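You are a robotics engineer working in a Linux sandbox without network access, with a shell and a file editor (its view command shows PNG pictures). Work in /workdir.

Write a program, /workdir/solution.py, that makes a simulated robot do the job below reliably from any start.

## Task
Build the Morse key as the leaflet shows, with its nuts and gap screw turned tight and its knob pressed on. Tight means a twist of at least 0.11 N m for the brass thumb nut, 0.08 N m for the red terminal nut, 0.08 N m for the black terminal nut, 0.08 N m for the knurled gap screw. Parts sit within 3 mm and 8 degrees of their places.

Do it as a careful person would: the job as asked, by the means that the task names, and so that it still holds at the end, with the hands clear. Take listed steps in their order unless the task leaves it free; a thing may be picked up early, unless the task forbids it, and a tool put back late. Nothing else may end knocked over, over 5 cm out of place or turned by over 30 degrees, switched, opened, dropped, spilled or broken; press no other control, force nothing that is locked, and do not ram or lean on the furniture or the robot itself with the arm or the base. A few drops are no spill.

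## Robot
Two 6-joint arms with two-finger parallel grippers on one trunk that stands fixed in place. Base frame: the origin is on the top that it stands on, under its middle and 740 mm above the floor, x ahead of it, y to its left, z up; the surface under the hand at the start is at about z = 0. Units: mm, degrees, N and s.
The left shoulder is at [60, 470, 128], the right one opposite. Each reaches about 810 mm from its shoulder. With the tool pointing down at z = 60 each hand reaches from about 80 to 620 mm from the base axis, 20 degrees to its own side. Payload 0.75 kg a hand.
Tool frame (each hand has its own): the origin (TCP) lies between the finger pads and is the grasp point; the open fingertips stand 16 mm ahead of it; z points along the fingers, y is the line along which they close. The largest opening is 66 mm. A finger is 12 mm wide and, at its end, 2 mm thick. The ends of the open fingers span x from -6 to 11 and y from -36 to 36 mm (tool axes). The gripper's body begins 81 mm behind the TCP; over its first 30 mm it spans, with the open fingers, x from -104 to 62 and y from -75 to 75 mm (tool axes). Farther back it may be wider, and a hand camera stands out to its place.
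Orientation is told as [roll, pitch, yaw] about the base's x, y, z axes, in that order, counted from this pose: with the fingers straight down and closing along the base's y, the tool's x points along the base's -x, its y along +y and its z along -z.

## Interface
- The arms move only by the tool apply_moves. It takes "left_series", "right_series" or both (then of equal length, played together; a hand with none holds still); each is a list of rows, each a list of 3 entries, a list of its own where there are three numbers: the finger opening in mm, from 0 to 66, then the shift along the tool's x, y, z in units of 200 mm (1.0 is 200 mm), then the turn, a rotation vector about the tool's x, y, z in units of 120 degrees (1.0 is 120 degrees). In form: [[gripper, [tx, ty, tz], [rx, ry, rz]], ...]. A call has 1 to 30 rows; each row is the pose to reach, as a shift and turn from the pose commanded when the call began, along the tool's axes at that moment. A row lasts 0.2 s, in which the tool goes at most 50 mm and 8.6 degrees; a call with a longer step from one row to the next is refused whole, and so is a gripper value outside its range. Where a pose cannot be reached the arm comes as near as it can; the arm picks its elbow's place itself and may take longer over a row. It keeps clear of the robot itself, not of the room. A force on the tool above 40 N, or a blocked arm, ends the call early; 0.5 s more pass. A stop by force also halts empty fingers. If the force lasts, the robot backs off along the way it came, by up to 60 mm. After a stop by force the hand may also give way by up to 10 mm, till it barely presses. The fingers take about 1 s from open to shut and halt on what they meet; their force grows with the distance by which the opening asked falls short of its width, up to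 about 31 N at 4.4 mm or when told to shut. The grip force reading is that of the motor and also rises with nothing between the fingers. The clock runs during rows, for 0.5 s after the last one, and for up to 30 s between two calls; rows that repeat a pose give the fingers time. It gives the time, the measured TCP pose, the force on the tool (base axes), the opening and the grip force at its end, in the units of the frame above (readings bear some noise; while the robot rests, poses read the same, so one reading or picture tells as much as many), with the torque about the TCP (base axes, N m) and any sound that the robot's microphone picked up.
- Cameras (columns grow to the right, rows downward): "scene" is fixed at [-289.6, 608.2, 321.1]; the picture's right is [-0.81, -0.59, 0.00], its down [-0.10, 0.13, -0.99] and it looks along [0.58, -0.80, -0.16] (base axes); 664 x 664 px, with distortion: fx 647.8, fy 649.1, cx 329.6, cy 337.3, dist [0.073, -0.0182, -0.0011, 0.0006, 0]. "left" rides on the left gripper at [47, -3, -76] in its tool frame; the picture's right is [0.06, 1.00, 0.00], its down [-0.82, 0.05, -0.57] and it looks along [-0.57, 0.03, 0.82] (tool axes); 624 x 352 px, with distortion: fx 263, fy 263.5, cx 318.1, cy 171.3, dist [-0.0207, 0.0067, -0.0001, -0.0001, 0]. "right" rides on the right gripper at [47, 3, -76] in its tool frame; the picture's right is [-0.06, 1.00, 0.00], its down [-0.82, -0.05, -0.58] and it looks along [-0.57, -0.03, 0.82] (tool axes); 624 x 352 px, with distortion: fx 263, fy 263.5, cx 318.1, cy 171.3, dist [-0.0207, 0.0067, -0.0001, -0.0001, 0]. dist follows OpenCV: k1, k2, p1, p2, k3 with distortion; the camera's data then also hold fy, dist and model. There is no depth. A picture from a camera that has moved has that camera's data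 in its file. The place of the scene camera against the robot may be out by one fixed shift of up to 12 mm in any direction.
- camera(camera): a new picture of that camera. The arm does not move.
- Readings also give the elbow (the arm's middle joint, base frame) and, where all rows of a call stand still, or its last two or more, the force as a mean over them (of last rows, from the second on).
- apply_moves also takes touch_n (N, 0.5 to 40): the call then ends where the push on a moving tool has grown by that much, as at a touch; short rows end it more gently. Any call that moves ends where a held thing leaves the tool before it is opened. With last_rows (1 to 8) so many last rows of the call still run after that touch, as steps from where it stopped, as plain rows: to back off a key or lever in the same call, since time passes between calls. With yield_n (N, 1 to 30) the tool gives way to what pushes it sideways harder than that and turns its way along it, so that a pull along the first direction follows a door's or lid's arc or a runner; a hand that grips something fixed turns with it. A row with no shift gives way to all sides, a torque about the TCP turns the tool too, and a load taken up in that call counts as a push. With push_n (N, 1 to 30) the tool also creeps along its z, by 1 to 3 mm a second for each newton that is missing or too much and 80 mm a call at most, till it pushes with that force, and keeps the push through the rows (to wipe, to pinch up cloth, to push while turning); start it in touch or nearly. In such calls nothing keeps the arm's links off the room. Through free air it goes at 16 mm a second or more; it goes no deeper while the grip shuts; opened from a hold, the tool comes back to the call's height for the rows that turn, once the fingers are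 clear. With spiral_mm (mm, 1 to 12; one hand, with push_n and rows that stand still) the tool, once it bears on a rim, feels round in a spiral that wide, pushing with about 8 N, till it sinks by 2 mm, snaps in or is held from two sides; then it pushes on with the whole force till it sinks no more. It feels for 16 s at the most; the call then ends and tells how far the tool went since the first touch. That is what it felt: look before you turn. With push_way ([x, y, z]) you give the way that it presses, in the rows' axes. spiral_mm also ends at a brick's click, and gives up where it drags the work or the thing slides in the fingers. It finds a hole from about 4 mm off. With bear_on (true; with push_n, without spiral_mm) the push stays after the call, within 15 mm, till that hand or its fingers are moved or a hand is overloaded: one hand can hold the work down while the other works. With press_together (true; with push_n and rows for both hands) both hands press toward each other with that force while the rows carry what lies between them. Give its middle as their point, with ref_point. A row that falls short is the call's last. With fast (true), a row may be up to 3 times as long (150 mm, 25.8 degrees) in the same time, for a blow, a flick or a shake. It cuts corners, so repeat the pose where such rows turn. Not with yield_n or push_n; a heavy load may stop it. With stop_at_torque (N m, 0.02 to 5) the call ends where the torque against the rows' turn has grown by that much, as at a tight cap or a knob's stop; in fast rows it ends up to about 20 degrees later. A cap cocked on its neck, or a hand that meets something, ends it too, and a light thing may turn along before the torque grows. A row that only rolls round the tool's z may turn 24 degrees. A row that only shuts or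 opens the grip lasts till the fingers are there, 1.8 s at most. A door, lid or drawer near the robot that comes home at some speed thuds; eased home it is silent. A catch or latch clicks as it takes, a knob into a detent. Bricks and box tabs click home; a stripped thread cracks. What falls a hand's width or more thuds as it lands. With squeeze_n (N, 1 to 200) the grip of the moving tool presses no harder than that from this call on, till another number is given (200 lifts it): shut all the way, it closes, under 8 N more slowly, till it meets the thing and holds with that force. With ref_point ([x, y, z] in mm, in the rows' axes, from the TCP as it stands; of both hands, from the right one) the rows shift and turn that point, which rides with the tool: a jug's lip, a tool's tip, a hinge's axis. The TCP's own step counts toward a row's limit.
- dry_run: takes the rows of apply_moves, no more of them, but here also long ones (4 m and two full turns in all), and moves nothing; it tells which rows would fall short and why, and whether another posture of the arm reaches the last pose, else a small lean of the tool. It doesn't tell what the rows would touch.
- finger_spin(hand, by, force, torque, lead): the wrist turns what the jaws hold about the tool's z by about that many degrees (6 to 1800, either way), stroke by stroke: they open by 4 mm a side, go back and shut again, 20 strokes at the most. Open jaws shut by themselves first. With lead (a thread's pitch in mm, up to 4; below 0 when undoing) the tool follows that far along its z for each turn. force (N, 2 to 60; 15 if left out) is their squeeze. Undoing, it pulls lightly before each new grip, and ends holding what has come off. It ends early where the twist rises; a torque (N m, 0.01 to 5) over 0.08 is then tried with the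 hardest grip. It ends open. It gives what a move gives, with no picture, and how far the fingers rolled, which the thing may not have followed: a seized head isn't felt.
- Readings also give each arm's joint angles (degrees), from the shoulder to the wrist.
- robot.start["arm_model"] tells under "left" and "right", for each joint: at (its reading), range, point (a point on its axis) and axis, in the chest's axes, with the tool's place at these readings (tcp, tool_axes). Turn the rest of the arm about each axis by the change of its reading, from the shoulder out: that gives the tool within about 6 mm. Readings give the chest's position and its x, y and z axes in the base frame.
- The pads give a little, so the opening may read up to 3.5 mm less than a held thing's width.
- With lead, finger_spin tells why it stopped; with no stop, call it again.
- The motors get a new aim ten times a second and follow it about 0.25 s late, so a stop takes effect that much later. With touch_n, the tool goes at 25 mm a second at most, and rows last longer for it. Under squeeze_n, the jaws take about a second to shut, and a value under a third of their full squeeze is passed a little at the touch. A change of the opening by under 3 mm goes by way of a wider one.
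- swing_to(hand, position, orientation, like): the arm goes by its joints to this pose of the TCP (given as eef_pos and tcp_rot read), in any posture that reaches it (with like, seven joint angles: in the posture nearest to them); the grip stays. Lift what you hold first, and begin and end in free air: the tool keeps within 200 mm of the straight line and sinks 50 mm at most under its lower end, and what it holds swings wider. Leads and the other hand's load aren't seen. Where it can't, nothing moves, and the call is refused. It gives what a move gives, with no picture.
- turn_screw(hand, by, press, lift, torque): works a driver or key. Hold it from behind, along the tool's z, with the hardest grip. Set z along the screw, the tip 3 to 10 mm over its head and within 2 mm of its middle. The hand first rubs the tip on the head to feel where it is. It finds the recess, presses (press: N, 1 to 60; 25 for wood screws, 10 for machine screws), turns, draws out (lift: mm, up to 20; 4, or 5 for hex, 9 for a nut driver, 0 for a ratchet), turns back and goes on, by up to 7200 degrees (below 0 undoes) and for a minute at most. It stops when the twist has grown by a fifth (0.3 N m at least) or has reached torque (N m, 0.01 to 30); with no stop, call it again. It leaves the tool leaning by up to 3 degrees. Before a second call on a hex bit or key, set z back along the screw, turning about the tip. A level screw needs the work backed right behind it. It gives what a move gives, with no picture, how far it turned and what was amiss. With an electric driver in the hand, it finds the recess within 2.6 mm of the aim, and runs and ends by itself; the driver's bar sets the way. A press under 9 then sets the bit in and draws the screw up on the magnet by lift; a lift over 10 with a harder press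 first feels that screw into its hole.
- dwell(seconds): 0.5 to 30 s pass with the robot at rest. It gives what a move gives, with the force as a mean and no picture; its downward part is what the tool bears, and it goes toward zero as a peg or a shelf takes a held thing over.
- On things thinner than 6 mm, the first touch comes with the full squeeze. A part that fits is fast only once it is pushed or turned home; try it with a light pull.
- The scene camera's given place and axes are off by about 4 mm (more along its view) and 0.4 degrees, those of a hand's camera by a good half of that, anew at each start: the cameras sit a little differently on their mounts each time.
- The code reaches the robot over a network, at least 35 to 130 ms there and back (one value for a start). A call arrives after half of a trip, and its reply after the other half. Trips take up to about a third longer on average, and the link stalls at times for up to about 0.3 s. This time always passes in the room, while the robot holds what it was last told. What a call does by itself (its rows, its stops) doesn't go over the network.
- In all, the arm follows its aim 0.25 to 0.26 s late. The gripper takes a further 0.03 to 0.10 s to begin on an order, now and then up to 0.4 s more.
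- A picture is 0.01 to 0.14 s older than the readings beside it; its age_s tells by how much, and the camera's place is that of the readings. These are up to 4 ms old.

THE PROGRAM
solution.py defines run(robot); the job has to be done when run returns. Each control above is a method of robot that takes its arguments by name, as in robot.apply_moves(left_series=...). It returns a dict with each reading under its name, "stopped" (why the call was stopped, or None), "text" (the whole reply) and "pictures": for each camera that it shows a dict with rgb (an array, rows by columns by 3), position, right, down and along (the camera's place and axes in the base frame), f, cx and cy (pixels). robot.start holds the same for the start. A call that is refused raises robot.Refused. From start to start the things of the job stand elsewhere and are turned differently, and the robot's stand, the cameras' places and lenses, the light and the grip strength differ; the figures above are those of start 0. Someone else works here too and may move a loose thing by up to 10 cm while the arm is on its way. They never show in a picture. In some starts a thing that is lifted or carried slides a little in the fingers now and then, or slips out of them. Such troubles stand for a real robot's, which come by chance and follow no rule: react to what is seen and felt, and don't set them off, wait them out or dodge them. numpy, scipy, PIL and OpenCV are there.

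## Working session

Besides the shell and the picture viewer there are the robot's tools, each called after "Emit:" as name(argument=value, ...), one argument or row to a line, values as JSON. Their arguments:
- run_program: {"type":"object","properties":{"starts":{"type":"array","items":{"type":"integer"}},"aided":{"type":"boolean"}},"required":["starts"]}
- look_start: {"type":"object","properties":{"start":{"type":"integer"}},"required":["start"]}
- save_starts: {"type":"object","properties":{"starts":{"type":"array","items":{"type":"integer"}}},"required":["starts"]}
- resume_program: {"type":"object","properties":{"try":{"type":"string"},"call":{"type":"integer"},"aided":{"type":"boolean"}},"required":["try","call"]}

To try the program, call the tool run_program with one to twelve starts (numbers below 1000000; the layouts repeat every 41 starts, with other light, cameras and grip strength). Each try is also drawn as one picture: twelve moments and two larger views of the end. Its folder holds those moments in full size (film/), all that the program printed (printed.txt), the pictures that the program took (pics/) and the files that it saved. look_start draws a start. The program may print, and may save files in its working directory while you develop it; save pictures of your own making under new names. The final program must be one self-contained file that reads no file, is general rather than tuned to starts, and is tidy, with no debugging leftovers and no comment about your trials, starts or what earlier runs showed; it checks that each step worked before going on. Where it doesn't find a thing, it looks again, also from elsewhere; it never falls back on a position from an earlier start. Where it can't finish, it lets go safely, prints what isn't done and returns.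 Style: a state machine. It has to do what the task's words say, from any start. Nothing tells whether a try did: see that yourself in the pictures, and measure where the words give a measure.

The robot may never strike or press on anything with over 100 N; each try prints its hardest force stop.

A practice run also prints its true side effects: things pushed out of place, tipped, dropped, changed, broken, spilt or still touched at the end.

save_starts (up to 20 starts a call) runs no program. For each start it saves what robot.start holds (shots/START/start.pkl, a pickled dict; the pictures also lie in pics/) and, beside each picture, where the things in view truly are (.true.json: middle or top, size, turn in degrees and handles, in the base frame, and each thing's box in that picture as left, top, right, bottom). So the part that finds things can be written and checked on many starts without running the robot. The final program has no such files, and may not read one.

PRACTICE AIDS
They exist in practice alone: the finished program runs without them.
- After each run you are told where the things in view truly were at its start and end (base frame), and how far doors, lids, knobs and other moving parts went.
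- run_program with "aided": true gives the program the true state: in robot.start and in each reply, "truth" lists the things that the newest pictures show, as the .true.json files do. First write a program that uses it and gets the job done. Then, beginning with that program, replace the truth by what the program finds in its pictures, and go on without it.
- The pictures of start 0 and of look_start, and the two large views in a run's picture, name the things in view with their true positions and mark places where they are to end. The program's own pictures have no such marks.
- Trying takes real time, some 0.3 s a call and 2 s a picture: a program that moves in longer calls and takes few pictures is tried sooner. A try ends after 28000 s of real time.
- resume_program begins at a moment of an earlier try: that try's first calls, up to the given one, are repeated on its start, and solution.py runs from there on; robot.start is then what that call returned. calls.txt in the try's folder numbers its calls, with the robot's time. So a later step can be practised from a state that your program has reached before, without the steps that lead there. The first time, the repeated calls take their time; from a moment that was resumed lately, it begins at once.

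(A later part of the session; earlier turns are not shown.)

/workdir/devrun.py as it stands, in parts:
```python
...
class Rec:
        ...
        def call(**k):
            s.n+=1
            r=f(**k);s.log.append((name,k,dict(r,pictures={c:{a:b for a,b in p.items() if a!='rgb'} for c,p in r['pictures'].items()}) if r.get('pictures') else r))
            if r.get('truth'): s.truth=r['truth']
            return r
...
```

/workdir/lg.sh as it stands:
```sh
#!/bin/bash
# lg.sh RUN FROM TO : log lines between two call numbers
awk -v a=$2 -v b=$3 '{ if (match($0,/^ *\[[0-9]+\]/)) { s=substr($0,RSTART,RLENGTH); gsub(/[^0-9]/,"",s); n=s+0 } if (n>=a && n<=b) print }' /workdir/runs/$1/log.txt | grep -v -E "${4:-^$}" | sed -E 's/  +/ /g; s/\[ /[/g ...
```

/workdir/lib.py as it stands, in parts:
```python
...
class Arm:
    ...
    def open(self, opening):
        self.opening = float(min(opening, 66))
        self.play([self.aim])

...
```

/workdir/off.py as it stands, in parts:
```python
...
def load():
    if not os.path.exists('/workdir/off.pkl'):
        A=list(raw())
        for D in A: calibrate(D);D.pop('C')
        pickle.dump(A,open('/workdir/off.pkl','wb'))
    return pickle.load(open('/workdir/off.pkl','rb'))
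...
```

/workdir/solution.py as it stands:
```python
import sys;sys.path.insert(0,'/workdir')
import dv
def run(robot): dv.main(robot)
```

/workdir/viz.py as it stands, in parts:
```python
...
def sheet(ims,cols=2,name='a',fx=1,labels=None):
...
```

```bash
cd /workdir; sort -k2 -n /tmp/mem.txt | tail -2; cat > sm.sh <<'E'
#!/bin/bash
for d in /workdir/runs/$1*; do echo -n "${d##*start}: "; head -1 $d/sum.txt | sed -E 's/sur cal cha //; s/[A-Z]{3}:ok (T |pre che )?([A-Z]{3}:|fin)/\2/g; s/[A-Z]{3}:ok (T |pre che )?([A-Z]{3}:|fin)/\2/g; s/[A-Z]{3}:ok (T |pre che )?([A-Z]{3}:|fin)/\2/g' | cut -c1-${W:-330}; tail -1 $d/sum.txt | sed -E "s/not at the place where it was seen/NP/g; s/a move ended early \(//g; s/it isn't between the fingers/NBF/g; s/ \| /|/g" | cut -c1-${W:-330} | grep -v '^ *$'; done
E
chmod +x sm.sh; ./sm.sh 030
```

```text
bash: line 176: setsid: command not found
100: see gra ok CON:see gra set ok KNO:see sur cha see see see sur cha see see see see see see sur cha see see see see sur cha see see see see see see see see sur cha see see see see see sur cha see see see see see see see see see see sur cha  t=1270 cpu=89 left 3
  48:it is gone|619:NP|651:NP|653:NP|685:NP|688:NP|690:NP|693:NP|696:NP|729:NP|731:NP|733:NP|765:NP|767:NP|769:NP|772:NP|775:NP|777:NP|779:NP|811:NP|813:NP|815:NP|817:NP|849:NP|851:NP|854:NP|857:NP|860:NP|862:NP|864:NP|866:NP|869:NP
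108: ok CON:see gra set ok LEV:see gra ins ins che gra ins che gra ins che GAP:see see gra see gra see gra see see gra see see rec rec rec rec rec rec rec rec rec rec rec rec rec rec rec rec rec rec rec rec rec rec rec rec rec rec rec rec rec rec rec rec rec rec rec rec rec rec rec rec rec rec rec rec rec rec rec rec rec rec rec rec 
  163:it didn't go in|187:it didn't stay in its place|221:it didn't stay in its place|521:NP|526:it is gone|533:it is gone|538:it is gone|541:NP|552:the fingers didn't close on it|554:out of reach)|555:out of reach)|556:out of reach)|557:out of reach)|558:out of reach)|559:out of reach)|560:out of reach)|561:out of reach)|562:ou
119: ok CON:see gra see see gra set ok LEV:ok gra ins che BRA:see gra ins ins che see gra set see gra set ok T FIN:see gra ins ins che RED:ok T T fin  t=1726 cpu=79 left 0
  81:it is gone|84:NP|182:it didn't stay in its place|298:it didn't go in|327:it didn't stay in its place|795:it didn't go in|1117:it isn't all the way down
83: ok BRI:see gra ok RED:ok T T fin  t=1343 cpu=62 left 0
  156:it is gone|896:it isn't all the way down
84: ok CON:see gra see see see sur cha see gra see see gra see see sur cha see see gra rec see gra see see gra see see see see see sur cha see gra ins ins set ok BLA:ok T RED:ok gra ins rec see gra see gra see gra see gra see gra see gra see gra rec see gra see gra see gra see gra see gra see see see see gra see see sur cha see see 
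  97:the fingers didn't close on it|100:NP|142:the fingers didn't close on it|159:the fingers didn't close on it|162:NP|194:NP|207:out of reach)|224:the fingers didn't close on it|238:the fingers didn't close on it|241:NP|243:NP|245:NP|247:NP|304:it didn't go in|319:it didn't go in|1086:it didn't stay in its place|1098:stopped i
92: ok CON:see gra see gra set ok BRI:see gra ins ins rec ins che fin  t=1394 cpu=67 left 0
  87:it is gone|209:it didn't go in|220:row 1 steps farther than a
95: ok CON:see gra see see see gra see see gra see see sur cha see gra set see gra set ok BLA:ok T RED:ok T T T T fin  t=1571 cpu=88 left 0
  94:the fingers didn't close on it|97:NP|110:the fingers didn't close on it|116:it is gone|120:NP|1009:it isn't all the way down|1034:it isn't all the way down|1053:it isn't all the way down
98: ok LEV:see gra ins ins che BLA:see sur cha see sur cha see see see gra ins set ok T fin  t=1520 cpu=72 left 0
  152:it didn't go in|738:NP|740:NP|776:it didn't go in
```

```bash
cd /workdir; W=140 N=75 ./lg.sh 030_start108 140 225 'base q|plan'
```

```text
 [143] settle x4 miss [-0.6 -0.6 -1.4] P0 lead 4 tilt 0.2 r43
 [144] settle x1 miss [0.5 -0.1 0.1] P-1 lead 3 tilt 0.1 r44
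 [145] shut gap 11.7
 [146] seen s44 q0.41 c [483.2 -62.7 33.2] tilt 1 true [483, -64, 32] z0 19.0 tilt 0 yaw -90.0
 [146] seen s44 q0.41 c [483.2 -63.7 33. ] tilt 1 true [483, -64, 32] z0 19.0 tilt 0 yaw -90.0
[147] t=211 lever: INSERT
 [149] seen s41 q0.36 c [347.2 -67.9 92.1] tilt 0 key [8.8 -1. 70.1] true [348, -68, 91] z0 78.0 tilt 1 yaw -90.0
 [149] seen s44 q0.37 c [347.2 -68.9 91.8] tilt 0 key [9.7 -1. 69.8] true [348, -68, 91] z0 78.0 tilt 1 yaw -90.0
 [151] settle x2 miss [-0.3 0.4 -0.4] P-1 lead 2 tilt 0.4 r80
 [152] seen s42 q0.36 c [348.6 -69.4 78.1] tilt 1 key [10.3 0.3 56.1] true [349, -70, 77] z0 63.0 tilt 1 yaw -90.0
 [152] seen s51 q0.38 c [348.6 -70.2 78.5] tilt 2 key [11.4 0.4 56.5] true [349, -70, 77] z0 63.0 tilt 1 yaw -90.0
 [154] settle x2 miss [0.4 0. -0.8] P-1 lead 2 tilt 1.3 r80
 [159] bear_down x5 miss [-1. -1.9 1.8] P3 lead 6 tilt 0.6 r81
 [159] bear_down x0 miss [-1. -1.9 -9.6] P3 lead 6 tilt 0.6 r81
 stir 1.5 h 44.2 P6 lead 5 tilt 0.6
 [160] bear_down x0 miss [-0.9 -1.4 -8.2] P6 lead 5 tilt 0.6 r81
 stir 2.3 h 44.1 P5 lead 5 tilt 0.8
 [161] bear_down x0 miss [-0.8 -1.3 -8.1] P5 lead 5 tilt 0.8 r81
 stir 3.2 h 44.0 P4 lead 5 tilt 1.0
 [163] bear_down x1 miss [-0.4 -1.4 -8. ] P5 lead 8 tilt 0.8 r81
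lever: it didn't go in
 push -2 z 65.4 P3 lead -0 tilt 0.9
[165] t=233 lever: INSERT
 [167] seen s48 q0.38 c [347.8 -69. 92. ] tilt 6 key [8.3 -0.5 70.1] true [349, -69, 91] z0 66.0 tilt 9 yaw -90.0
 [167] seen s67 q0.42 c [347.8 -70. 91.9] tilt 8 key [8.9 -0.5 70. ] true [349, -69, 91] z0 66.0 tilt 9 yaw -90.0
 [169] seen s59 q0.40 c [348.9 -68.3 91.4] tilt 2 key [8.7 0.6 69.4] true [350, -68, 90] z0 75.0 tilt 1 yaw -90.0
 [169] seen s79 q0.45 c [349. -67.4 92.8] tilt 3 key [7.5 0.6 70.8] true [350, -68, 90] z0 75.0 tilt 1 yaw -90.0
 [171] seen s81 q0.46 c [350.6 -69.1 91.7] tilt 0 key [10. 2.2 69.7] true [351, -70, 89] z0 73.0 tilt 2 yaw -90.0
 [171] seen s83 q0.46 c [350.5 -69.4 90.9] tilt 1 key [10.4 2.1 68.9] true [351, -70, 89] z0 73.0 tilt 2 yaw -90.0
 [173] settle x2 miss [0.6 0.7 0.2] P-0 lead 1 tilt 0.5 r71
 [174] seen s74 q0.44 c [347.8 -69.8 77.6] tilt 1 key [10.8 -0.6 55.6] true [349, -71, 75] z0 59.0 tilt 2 yaw -90.0
 [174] seen s74 q0.44 c [347.8 -70.6 77.6] tilt 0 key [11.5 -0.6 55.6] true [349, -71, 75] z0 59.0 tilt 2 yaw -90.0
 [176] settle x2 miss [0. 0.1 -0.8] P-0 lead 2 tilt 0.5 r71
 [179] bear_down x3 miss [0.6 0.6 2.3] P-0 lead 2 tilt 0.6 r72
 [183] bear_down x4 miss [1.1 -1.3 -2.9] P8 lead 8 tilt 0.8 r72
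 push -2 z 58.5 P-1 lead -0 tilt 0.9
[186] t=254 lever: CHECK
 [187] seen s53 q0.47 c [348. -67. 62.5] tilt 2 key [7.3 -0.5 40.5] true [349, -69, 58] z0 45.0 tilt 0 yaw -90.0
 [187] seen s74 q0.56 c [348.1 -69.3 65. ] tilt 2 key [9.6 -0.3 43.1] true [349, -69, 58] z0 45.0 tilt 0 yaw -90.0
lever: it didn't stay in its place
[187] t=254 lever: GRASP
 [189] seen s65 q0.54 c [348.3 -70. 65.2] tilt 2 key [10.4 -0.3 43.3] true [349, -69, 58] z0 45.0 tilt 0 yaw -90.0
 [191] seen s74 q0.53 c [348.2 -70. 65. ] tilt 1 key [10.4 -0.2 43. ] true [349, -69, 58] z0 45.0 tilt 0 yaw -90.0
 [195] settle x4 miss [1.3 -0.5 -0.3] P1 lead 4 tilt 0.4 r78
 [197] settle x2 miss [0.5 0.1 0.5] P0 lead 3 tilt 0.3 r78
 [198] shut gap 11.5
 [199] seen s47 q0.40 c [348.8 -69.8 63.5] tilt 2 key [10.1 0.5 41.5] true [350, -69, 58] z0 45.0 tilt 0 yaw -90.0
 [199] seen s49 q0.41 c [348.8 -70. 61.9] tilt 0 key [10.8 0.4 39.9] true [350, -69, 58] z0 45.0 tilt 0 yaw -90.0
[200] t=269 lever: INSERT
 [202] seen s57 q0.42 c [350. -68.4 90.8] tilt 0 key [9.1 1.6 68.8] true [351, -69, 86] z0 70.0 tilt 2 yaw -90.0
 [202] seen s64 q0.44 c [350. -67.7 90.4] tilt 1 key [8.3 1.6 68.4] true [351, -69, 86] z0 70.0 tilt 2 yaw -90.0
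 [204] settle x2 miss [-0. 0.2 0.1] P-1 lead 1 tilt 1.0 r75
 [205] seen s63 q0.43 c [348.4 -69.6 77.4] tilt 1 key [10.3 0.1 55.4] true [349, -70, 73] z0 57.0 tilt 2 yaw -90.0
 [205] seen s63 q0.43 c [348.4 -70.4 77.3] tilt 0 key [11.2 0.1 55.3] true [349, -70, 73] z0 57.0 tilt 2 yaw -90.0
 [207] settle x2 miss [0.3 0.2 0.2] P-2 lead 1 tilt 0.7 r76
 [210] bear_down x3 miss [0.5 -0.9 3. ] P-0 lead 2 tilt 1.0 r76
 [213] bear_down x3 miss [0.3 -1.2 -4.3] P7 lead 6 tilt 1.0 r77
 stir 1.5 h 40.2 P6 lead 6 tilt 1.3
 [214] bear_down x0 miss [-0. -1.5 -4.2] P6 lead 6 tilt 1.3 r77
 stir 2.3 h 40.1 P4 lead 6 tilt 1.3
 [215] bear_down x0 miss [-0.3 -1.2 -4.1] P4 lead 6 tilt 1.3 r77
 stir 3.2 h 40.1 P3 lead 6 tilt 1.4
 [217] bear_down x1 miss [-0.4 -1.5 -4.1] P5 lead 9 tilt 1.4 r77
 push -2 z 65.0 P-1 lead -1 tilt 1.4
[220] t=292 lever: CHECK
 [221] seen s46 q0.45 c [348.7 -67.2 62.7] tilt 0 key [8.1 0.2 40.7] true [349, -69, 58] z0 45.0 tilt 0 yaw -90.0
 [221] seen s62 q0.52 c [348.8 -69.7 65.2] tilt 0 key [10.4 0.3 43.2] true [349, -69, 58] z0 45.0 tilt 0 yaw -90.0
lever: it didn't stay in its place
[221] t=292 lever: GRASP
 [223] seen s77 q0.50 c [349. -70.5 63.9] tilt 2 key [11.5 0.6 41.9] true [349, -69, 58] z0 45.0 tilt 0 yaw -90.0
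 [225] seen s60 q0.47 c [348.8 -70.3 63.5] tilt 2 key [11.4 0.5 41.6] true [349, -69, 58] z0 45.0 tilt 0 yaw -90.0
```

```bash
cd /workdir; cat > ov.py <<'E'
"ov.py run:call[:x0,y0,x1,y1] ... -> pics/a.png (overlays; raw with suffix r)"
import sys,cv2,glob,viz,os
ims=[];lab=[]
for a in sys.argv[1:]:
    p=a.split(':');run=p[0] if '_' in p[0] else sorted(glob.glob(f'/workdir/runs/*_start{p[0]}'))[-1].split('/')[-1];n=int(p[1].rstrip('r'))
    if p[1].endswith('r'): im=cv2.resize(cv2.imread(glob.glob(f'/workdir/runs/{run}/pics/{n:03d}_*.png')[0]),None,fx=2,fy=2,interpolation=cv2.INTER_CUBIC)
    else: im=cv2.imread(f'/workdir/runs/{run}/v{n:04d}.jpg')
    b=[int(v) for v in (p[2] if len(p)>2 else os.environ.get('B','0,0,1248,704')).split(',')];ims.append(im[b[1]:b[3],b[0]:b[2],::-1]);lab.append(f'{p[0]}:{n}')
viz.sheet(ims,int(os.environ.get('C',2)),fx=float(os.environ.get('F',1)),labels=lab)
E
B=400,0,860,640 C=3 python3 ov.py 108:187 108:187r 83:145; grep -n "lever: CHECK" runs/030_start83/log.txt
```

```text
110:[150] t=210 lever: CHECKTraceback (most recent call last):
  File "/workdir/ov.py", line 6, in <module>
    if p[1].endswith('r'): im=cv2.resize(cv2.imread(glob.glob(f'/workdir/runs/{run}/pics/{n:03d}_*.png')[0]),None,fx=2,fy=2,interpolation=cv2.INTER_CUBIC)
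                                                    ~~~~~~~~~~~~~~~~~~~~~~~~~~~~~~~~~~~~~~~~~~~~~~~~~~~~^^^
IndexError: list index out of range
```

View /workdir/pics/a.png

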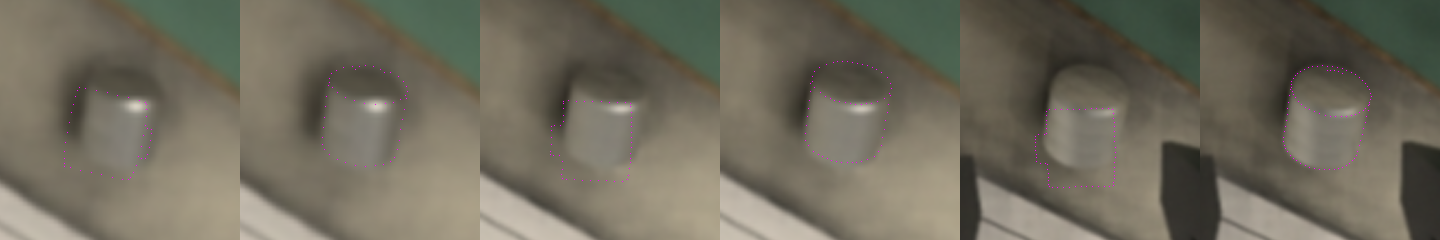

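```bash
cd /workdir; ls runs/030_start108/pics/*.png | sed 's/.*\///' | tr '\n' ' ' | cut -c1-700; echo; grep camera runs/030_start108/calls.txt | awk '{printf $1" "}' | cut -c1-300; B=400,0,860,640 C=3 python3 ov.py 108:187 108:152 83:151
```

```text
000_left.png 000_right.png 000_scene.png 003_right.png 006_right.png 008_right.png 010_right.png 013_right.png 015_right.png 017_right.png 021_left.png 023_left.png 025_left.png 027_left.png 030_left.png 032_left.png 034_left.png 038_right.png 041_right.png 043_right.png 047_left.png 050_left.png 052_left.png 055_left.png 058_left.png 060_left.png 070_left.png 074_left.png 076_left.png 090_left.png 093_left.png 096_left.png 098_left.png 105_left.png 119_left.png 123_right.png 125_right.png 133_right.png 136_right.png 141_right.png 156_right.png 158_right.png 161_right.png 163_right.png 170_right.png 174_right.png 177_right.png 193_right.png 196_right.png 198_right.png 201_right.png 215_right

3 5 7 9 11 13 15 18 20 22 24 26 28 30 33 35 37 40 42 44 46 48 50 59 62 64 76 78 80 82 88 100 103 105 112 115 119 133 135 137 139 146 149 152 167 169 171 174 187 189 191 199 202 205 221 223 225 233 236 239 253 256 258 260 267 271 276 289 291 293 295 303 306 309 321 324 415 418 422 424 429 432 435 452
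```

View /workdir/pics/a.png

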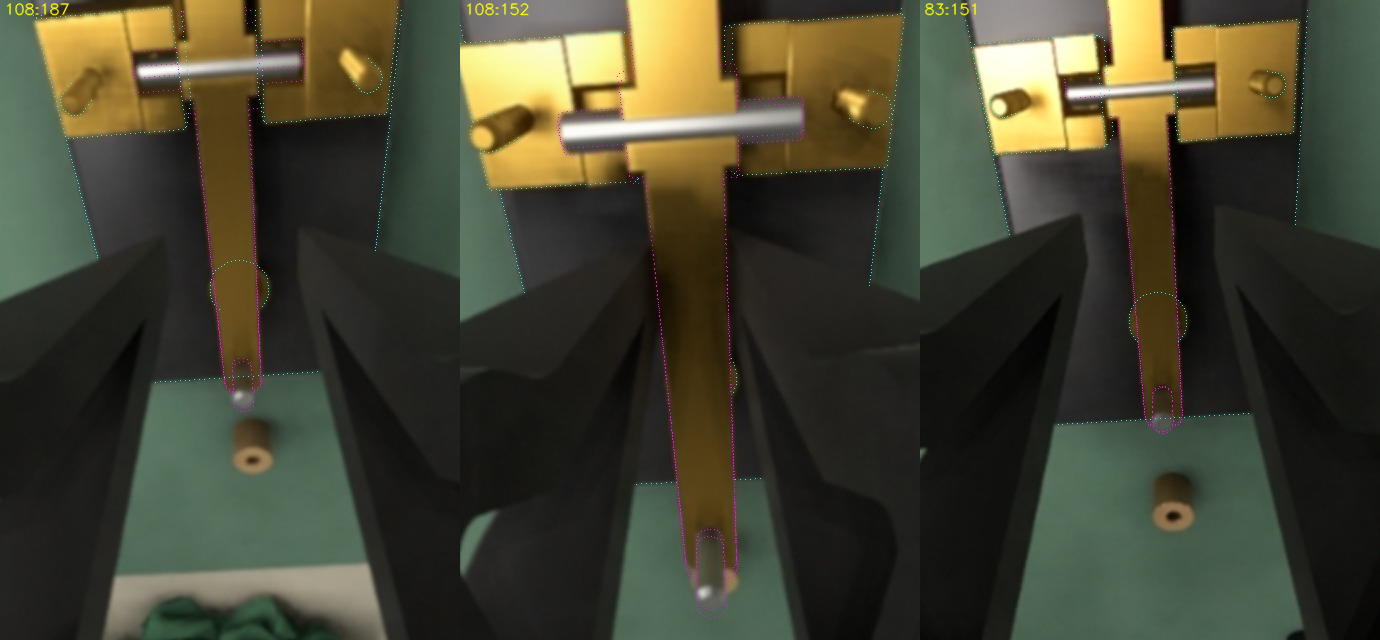

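```bash
cd /workdir; W=150 N=50 ./lg.sh 030_start108 516 556 'base q|SEEK|GRASP'; B=300,100,950,600 C=3 F=.7 python3 ov.py 108:521 108:523 108:526 108:531 108:533 108:538 2>&1 | tail -1
```

```text
[517] t=752 brass thumb nut: CHECK
 lever q0.48 n298 [10. -0.2 36. ] [-0.4 -0. -0.1]
 [518] seen s14 q0.31 c [376.9 -42.3 69.8] tilt 1 key [-16. 27.5 54. ] true [378, -44, 70] z0 63.0 tilt 0 yaw -170.0
 [518] seen s15 q0.31 c [376.9 -42.2 69.5] tilt 2 key [-16.2 27.2 53.7] true [378, -44, 70] z0 63.0 tilt 0 yaw -170.0
[518] t=752 brass thumb nut: NEXT
brass thumb nut: done
 [521] identify gap screw s3 c [228.5 1.5 11.5] tilt 90 head 179 true [142, -18, 16] z0 0.0 tilt 180 yaw -70.0
gap screw: not at the place where it was seen
 [524] identify gap screw s5 c [138.9 -22.7 15.6] tilt 0 head -0 true [142, -18, 16] z0 0.0 tilt 180 yaw -70.0
 plan right yaw -60 lean 0 grip 0 open 34 cost 0.2 joints [79. 26. 90. 0. 65. 138.] 0.4s
 [526] seen s-14 q0.02 c [139. -22.5 15.4] tilt 0 true [142, -18, 16] z0 0.0 tilt 180 yaw -70.0
gap screw: it is gone
 [529] identify gap screw s7 c [139.8 -25.1 15.7] tilt 0 head -0 true [142, -18, 16] z0 0.0 tilt 180 yaw -70.0
 plan right yaw 60 lean 6 grip 6 open 34 cost 1.2 joints [78. 30. 83. 2. 73. 16.] 0.4s
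 [531] seen s-4 q0.13 c [139.6 -24.8 15.7] tilt 0 true [142, -18, 16] z0 0.0 tilt 180 yaw -70.0
 [533] seen s-6 q0.13 c [139.1 -24.5 15.6] tilt 0 true [142, -18, 16] z0 0.0 tilt 180 yaw -70.0
gap screw: it is gone
 [536] identify gap screw s8 c [143.1 -24.5 15.6] tilt 0 head -0 true [142, -18, 16] z0 0.0 tilt 180 yaw -70.0
 plan right yaw 75 lean 0 grip 0 open 34 cost 0.4 joints [79. 27. 89. -0. 65. 3.] 0.4s
 [538] seen s-7 q0.10 c [142.7 -24.5 15.4] tilt 0 true [142, -18, 16] z0 0.0 tilt 180 yaw -70.0
gap screw: it is gone
 [541] identify gap screw s4 c [134.2 -25.1 15.6] tilt 0 head -0 true [142, -18, 16] z0 0.0 tilt 180 yaw -70.0
gap screw: not at the place where it was seen
 [543] identify gap screw s7 c [219. -33.7 11.2] tilt 90 head 93 true [142, -18, 16] z0 0.0 tilt 180 yaw -70.0
 plan right yaw 82 lean 39 grip 54 open 34 cost 5.8 joints [79. 59. 41. -21. 112. -13.] 0.5s
 [545] seen s10 q0.12 c [218.9 -33.4 10.9] tilt 90 true [142, -18, 16] z0 0.0 tilt 180 yaw -70.0
 [547] seen s9 q0.10 c [219.1 -33.4 10.9] tilt 90 true [142, -18, 16] z0 0.0 tilt 180 yaw -70.0
 [550] settle x3 miss [0.8 0.1 -8.6] P7 lead 1 tilt 1.2 r38
 [550] settle x0 miss [0.8 0.1 -11.6] P7 lead 1 tilt 1.2 r38
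 [551] shut gap 0.1
gap screw: the fingers didn't close on it
gap screw: a move ended early (out of reach)
[554] t=822 gap screw: RECOVER
gap screw: a move ended early (out of reach)
[555] t=823 gap screw: RECOVER
gap screw: a move ended early (out of reach)
[556] t=825 gap screw: RECOVER
gap screw: a move ended early (out of reach)
TypeError: 'NoneType' object is not subscriptable
```

```bash
cd /workdir; cat > tr.py <<'E'
"tr.py run name: where a thing truly was, whenever it changed"
import pickle,sys
L=pickle.load(open(f'/workdir/runs/{sys.argv[1]}/log.pkl','rb'));last=None;a,b=(int(v) for v in (sys.argv[3:5] or (0,9999)))
for n,(nm,k,r) in enumerate(L):
    T=r.get('truth')
    if T and a<=n<=b:
        T=T['things'] if isinstance(T,dict) else T
        s=[(t['centre'],t.get('tilt'),t.get('yaw')) for t in T if sys.argv[2] in t['name'] and 'leaflet' not in t['name'].replace(sys.argv[2],'')]
        if s and (last is None or len(s)!=len(last) or any(max(abs(x-y) for x,y in zip(p[0],q[0]))>int(__import__('os').environ.get('D',1)) or abs((p[1] or 0)-(q[1] or 0))>5 for p,q in zip(s,last))): print(f'{n}(prev {seen if last else 0})',str(s).replace('.0',''));last=s
        if s: seen=n
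E
python3 tr.py 030_start108 'gap screw'; python3 tr.py 030_start84 'leaflet'; python3 tr.py 030_start84 'key base' | head -20;  python3 tr.py 030_start84 'contact stud' | head -20
```

```text
0(prev 0) [([183, 20, 16], 0, -43)]
111(prev 110) [([142, -18, 16], 180, -70)]
0(prev 0) [([658, -94, 133], 0, -90)]
246(prev 245) [([671, -100, 133], 0, -86)]
0(prev 0) [([349, -60, 43], 0, -90)]
1097(prev 1096) [([351, -64, 55], 8, -89)]
1098(prev 1097) [([348, -60, 43], 0, -89)]
1452(prev 1451) [([347, -61, 53], 6, -88)]
1453(prev 1452) [([336, -38, 43], 0, -88)]
0(prev 0) [([525, -52, 16], 0, -177)]
290(prev 289) [([516, -62, 84], 1, -178)]
291(prev 290) [([353, -115, 66], 1, 92)]
293(prev 292) [([350, -117, 55], 1, 92)]
294(prev 293) [([350, -116, 51], 1, 92)]
295(prev 294) [([349, -116, 49], 1, 92)]
297(prev 296) [([349, -116, 47], 1, 92)]
299(prev 298) [([348, -116, 42], 1, 92)]
306(prev 305) [([347, -114, 100], 1, 92)]
307(prev 306) [([351, -114, 66], 1, 92)]
309(prev 308) [([349, -116, 54], 1, 92)]
310(prev 309) [([349, -116, 51], 1, 92)]
312(prev 311) [([350, -115, 46], 1, 91)]
313(prev 312) [([349, -116, 44], 1, 91)]
315(prev 314) [([349, -116, 42], 1, 91)]
321(prev 320) [([348, -117, 102], 1, 92)]
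322(prev 321) [([237, 19, 38], 9, -148)]
323(prev 322) [([237, 18, 28], 9, -148)]
324(prev 323) [([236, 18, 24], 9, -148)]
325(prev 324) [([234, 17, 23], 9, -148)]
```

```bash
cd /workdir; ls; wc -l src/*; cat build.py; cat dv.py
```

```text
__pycache__
a1.py
a2.py
a3.py
a4.py
base1.pkl
base2.pkl
build.py
cal1.py
cal2.py
cal3.py
cal_parts.py
ck.py
collect1.py
cov.py
dev.py
devrun.py
dv.py
e.py
ed.py
exp.py
id.pkl
jd.py
jl.py
kin.pkl
kin.py
lg.sh
lib.py
o.sh
off.pkl
off.py
ov.py
pal.pkl
pal.py
parts.pkl
pics
plot.py
rep.py
runs
sh.py
shots
sm.sh
solution.py
src
start0
t.py
t1.py
t2.py
t3.py
t4.py
t5.py
t6.py
t7.py
t8.py
tr.py
tru.py
viz.py
   11 src/00_head.py
   96 src/10_geom.py
   74 src/20_shapes.py
   54 src/25_models.py
   71 src/27_kinds.py
   24 src/28_palette.py
  179 src/30_sight.py
  105 src/35_fit.py
  148 src/37_chart.py
  113 src/38_rest.py
  166 src/40_chain.py
  202 src/45_arm.py
  143 src/50_plan.py
  169 src/60_rig.py
  439 src/70_machine.py
 1994 total
import glob,sys
def text(upto='99'): return ''.join(open(f).read() for f in sorted(glob.glob('/workdir/src/*.py')) if f.split('/')[-1][:2]<=upto)
if __name__=='__main__':
    open('/workdir/lib.py','w').write(text())
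    if 'final' in sys.argv: open('/workdir/solution.py','w').write(text())
"dev wrapper: logs, overlays, checkpoints"
import sys,os,pickle,time,traceback,zlib
sys.path.insert(0,'/workdir')
import lib
from lib import *
from devrun import Rec,P,U
np.set_printoptions(precision=1,suppress=True,linewidth=200)
KN=dict(stud=stud,spring=spring,thumb=thumb_nut,gap=gap_screw,knob=knob,red=red_nut,black=black_nut,disc=disc,lever=lever,bridge=bridge)
G=dict(rec=None,b=None,outs=[],pic=None,quiet=0)
def log(*a): print(*a,flush=True)
def truth(kind,near):
    T=G['rec'].truth
    if not T: return ''
    T=T['things'] if isinstance(T,dict) else T
    T=[t for t in T if any(k in t['name'] and K is kind for k,K in KN.items()) and 'morse' not in t['name']]
    if not T: return 'true:none'
    t=min(T,key=lambda t:norm(np.array(t['centre'][:2])-near[:2]));return f"true {t['centre']} z0 {t['foot_top_z'][0]} tilt {t['tilt']} yaw {t['yaw']}"
def flush():
    if G['pic'] is not None:
        n,p=G['pic'];im=cv2.resize(np.uint8(p.rgb.clip(0,255)),None,fx=2,fy=2,interpolation=cv2.INTER_CUBIC)
        for o,c in G['outs']:
            for x,y in o.pixels*2+.5: cv2.circle(im,(int(round(x)),int(round(y))),0,c,-1)
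        cv2.imwrite(f'v{n:04d}.jpg',im[...,::-1],[1,92])
    G['pic']=None;G['outs']=[]
def hook(cls,name):
    def deco(f):
        old=getattr(cls,name);setattr(cls,name,lambda *a,**k:f(old,*a,**k))
    return deco
@hook(Rig,'picture')
def _(old,s):
    flush();p=old(s);G['pic']=(G['rec'].n,p);return p
@hook(Rig,'fit_key')
def _(old,s,p,*a):
    at=s.key_in_camera(s.calibration.state);f=old(s,p,*a)
    if f.length: G['outs'].append((f.outline,(0,255,255)))
    G.setdefault('bq',[]).append(f'q{f.quality:.2f} n{f.length:.0f} {offset(at,f.at)[:3]}');return f
@hook(Rig,'learn_key')
def _(old,s,*a):
    G['bq']=[];old(s,*a);log(f'  [{G["rec"].n}] base',G['bq'][0],('-> '+G['bq'][-1]) if f'q{s.key_quality or 0:.2f}'!=G['bq'][0][:5] and s.key_quality else '')
@hook(Arm,'push')
def _(old,s,f): old(s,f);log(f'  push {f} z {s.hand[2,3]:.1f}',short(s))
@hook(View,'fit')
def _(old,s,shape,*a):
    f=old(s,shape,*a);G['last']=f
    if f.length and not G['quiet']: G['outs'].append((f.outline,(255,0,255)))
    return f
@hook(Part,'seen')
def _(old,s,view,known):
    p=old(s,view,known)
    if not G['quiet']:
        o=inv(G['b'].rig.key)@p.at;c=carry(p.at,[0,0,np.ptp(p.kind.shape.points[:,2])/2])
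        log(f'  [{G["rec"].n}] seen s{p.score:.0f} q{G["last"].quality:.2f} d',offset(s.at,p.at)[:5],'c',c,f'tilt {p.tilt:.0f}',('key '+str(o[:3,3])) if abs(o[0,3])<100 and abs(o[1,3])<46 else '',truth(p.kind,c))
    return p
@hook(lib,'identify')
def _(old,view,kind,*a):
    G['quiet']+=1;p=old(view,kind,*a);G['quiet']-=1;c=carry(p.at,[0,0,np.ptp(kind.shape.points[:,2])/2])
    log(f'  [{G["rec"].n}] identify {kind.name} s{p.score:.0f} c',c,f'tilt {p.tilt:.0f} head {heading(p.at[:3,2] if p.tilt>45 else p.at[:3,0]):.0f}',truth(kind,c))
    f=view.fit(*p.body,spread_of([.01]*6),a[-1]);return p
@hook(Rig,'follow_lever')
def _(old,s,*a):
    G['last']=None;old(s,*a)
    for st,at in s.built.items():
        if st.kind is lever: log(f'  lever q{G["last"].quality:.2f} n{G["last"].length:.0f}',at[:3,3],turn_vector(at))
@hook(Planner,'picking')
def _(old,s,part,*a):
    t=time.process_time();arm,grip,op=r=old(s,part,*a)
    if arm: h=part.at@grip;log(f'  plan {arm.side} yaw {heading(-h[:3,0]):.0f} lean {lean_of(h):.0f} grip {lean_of(grip):.0f} open {op:.0f} cost {s.strain(arm,h,op,True):.1f} joints',arm.calibration.angles(arm.side,h).round(),f'{time.process_time()-t:.1f}s')
    return r
@hook(Planner,'setting_down')
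def _(old,s,arm,kind,grip):
    at=old(s,arm,kind,grip);h=at@grip;log('  set down at',at[:3,3],f'tilt {angle_between(at[:3,2],UP):.0f} lean {lean_of(h):.0f} cost {s.strain(arm,h,kind.width+17,True):.1f}',arm.calibration.angles(arm.side,h).round());return at
def short(a): return f"P{a.pressing:.0f} lead {a.lead:.0f} tilt {norm(offset(a.hand,G.get('goal',a.hand))[3:5]):.1f}"
for nm in('settle','bear_down'):
    @hook(Arm,nm)
    def _(old,s,hand,point,*a,nm=nm):
        G['goal']=hand;n=G['rec'].n;old(s,hand,point,*a);log(f'  [{G["rec"].n}] {nm} x{G["rec"].n-n} miss',s.miss(hand,point),short(s),f'{s.side[0]}{s.angles[2]:.0f}')
@hook(Arm,'stir')
def _(old,s,p,r): old(s,p,r);log(f'  stir {r} h {G["b"].height():.1f}',short(s))
@hook(Arm,'shut')
def _(old,s,q): old(s,q);log(f'  [{G["rec"].n}] shut gap {s.gap}')
@hook(Arm,'roll')
def _(old,s,to,*a,**k):
    r=old(s,to,*a,**k)
    if k: log(f'  [{G["rec"].n}] roll {k["stop_at_torque"]} stop {r} at {s.angles[5]:.0f} gap {s.gap} Tz {G["rec"].log[-2 if r else -1][2][s.side+"_wrist_torque"][2]} tips',carry(inv(G['b'].rig.key)@s.hand,TIP))
    return r
@hook(Arm,'note')
def _(old,s,reply):
    for l in reply.get('text','').splitlines():
        if 'heard' in l: log('  ##',l)
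    return old(s,reply)
@hook(Builder,'set_back')
def _(old,s,why):
    G.setdefault('sb',[]).append(f'{G["rec"].n}:{why[:46]}');old(s,why)
def now(): return next((r['time'] for _,_,r in reversed(G['rec'].log) if r.get('time') is not None),0)
def main(robot,resume=None,patch=None,until=None):
    out=sys.stdout;sys.stdout=open('log.txt','w');rec=G['rec']=Rec(robot,resume[1] if resume else 0);trail=[]
    try:
        if resume:
            u=U(open(f'/workdir/runs/{resume[0]}/ck_{resume[1]}.pkl','rb'));u.robot=rec;b,state=u.load();b.refused=robot.Refused
        else: b,state=Builder(rec),State.SURVEY
        G['b']=b
        if patch: state=patch(b,state) or state
        while state is not State.DONE:
            name=b.step.kind.name if b.todo else '-'
            log(f'[{rec.n}] t={now():.0f} {name}: {state.name}');trail.append(name.split()[0][:3].upper()+':' if state is State.SEEK and b.states==0 else '');trail.append(state.name[:3].lower()+' ' if state.name not in('NEXT',) else '')
            if state.name in('SEEK','INSERT','TIGHTEN','SET_DOWN','CHECK') and b.planner:
                keep=b.shots,b.refused;b.shots,b.refused=[],None;save(b,state,rec.n);b.shots,b.refused=keep
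            if state is State.SURVEY or state is State.CHART: pass
            state=b.advance(state)
            if state is State.SEEK and trail[-1]=='cha ': log('  sightings',{k.name[:9]:[(round(s,2),*a[:2,3].astype(int).tolist()) for s,a in v[:2]] for k,v in b.sightings.items()})
            if until and until(b,state): break
    except Exception: traceback.print_exc(file=sys.stdout);traceback.print_exc(file=out)
    finally:
        flush();sys.stdout=out
        for _,_,r in rec.log[1:]: r.pop('truth',None) if 'pictures' not in r else None
        rec.save();txt=''.join(trail).replace('see gra ins che ','ok ').replace('tig che ','T ')+f' t={now():.0f} cpu={time.process_time():.0f} left {len(b.todo)}'
        open('sum.txt','w').write(txt+'\n  '+' | '.join(G.get('sb',[]))+'\n');print(f'left {len(b.todo)}')
class PP(P):
    def persistent_id(s,o):
        if isinstance(o,Rec): return 'robot'
        if isinstance(o,Step): return ('step',STEPS.index(o))
        if isinstance(o,Kind): return ('kind',[k for k,v in vars(lib).items() if v is o][0])
def persistent_load(s,i): return s.robot if i=='robot' else STEPS[i[1]] if i[0]=='step' else getattr(lib,i[1])
U.persistent_load=persistent_load
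def save(b,state,n):
    ch=b.rig.chart;PP(open(f'ck_{n}.pkl','wb')).dump((b,state))
```

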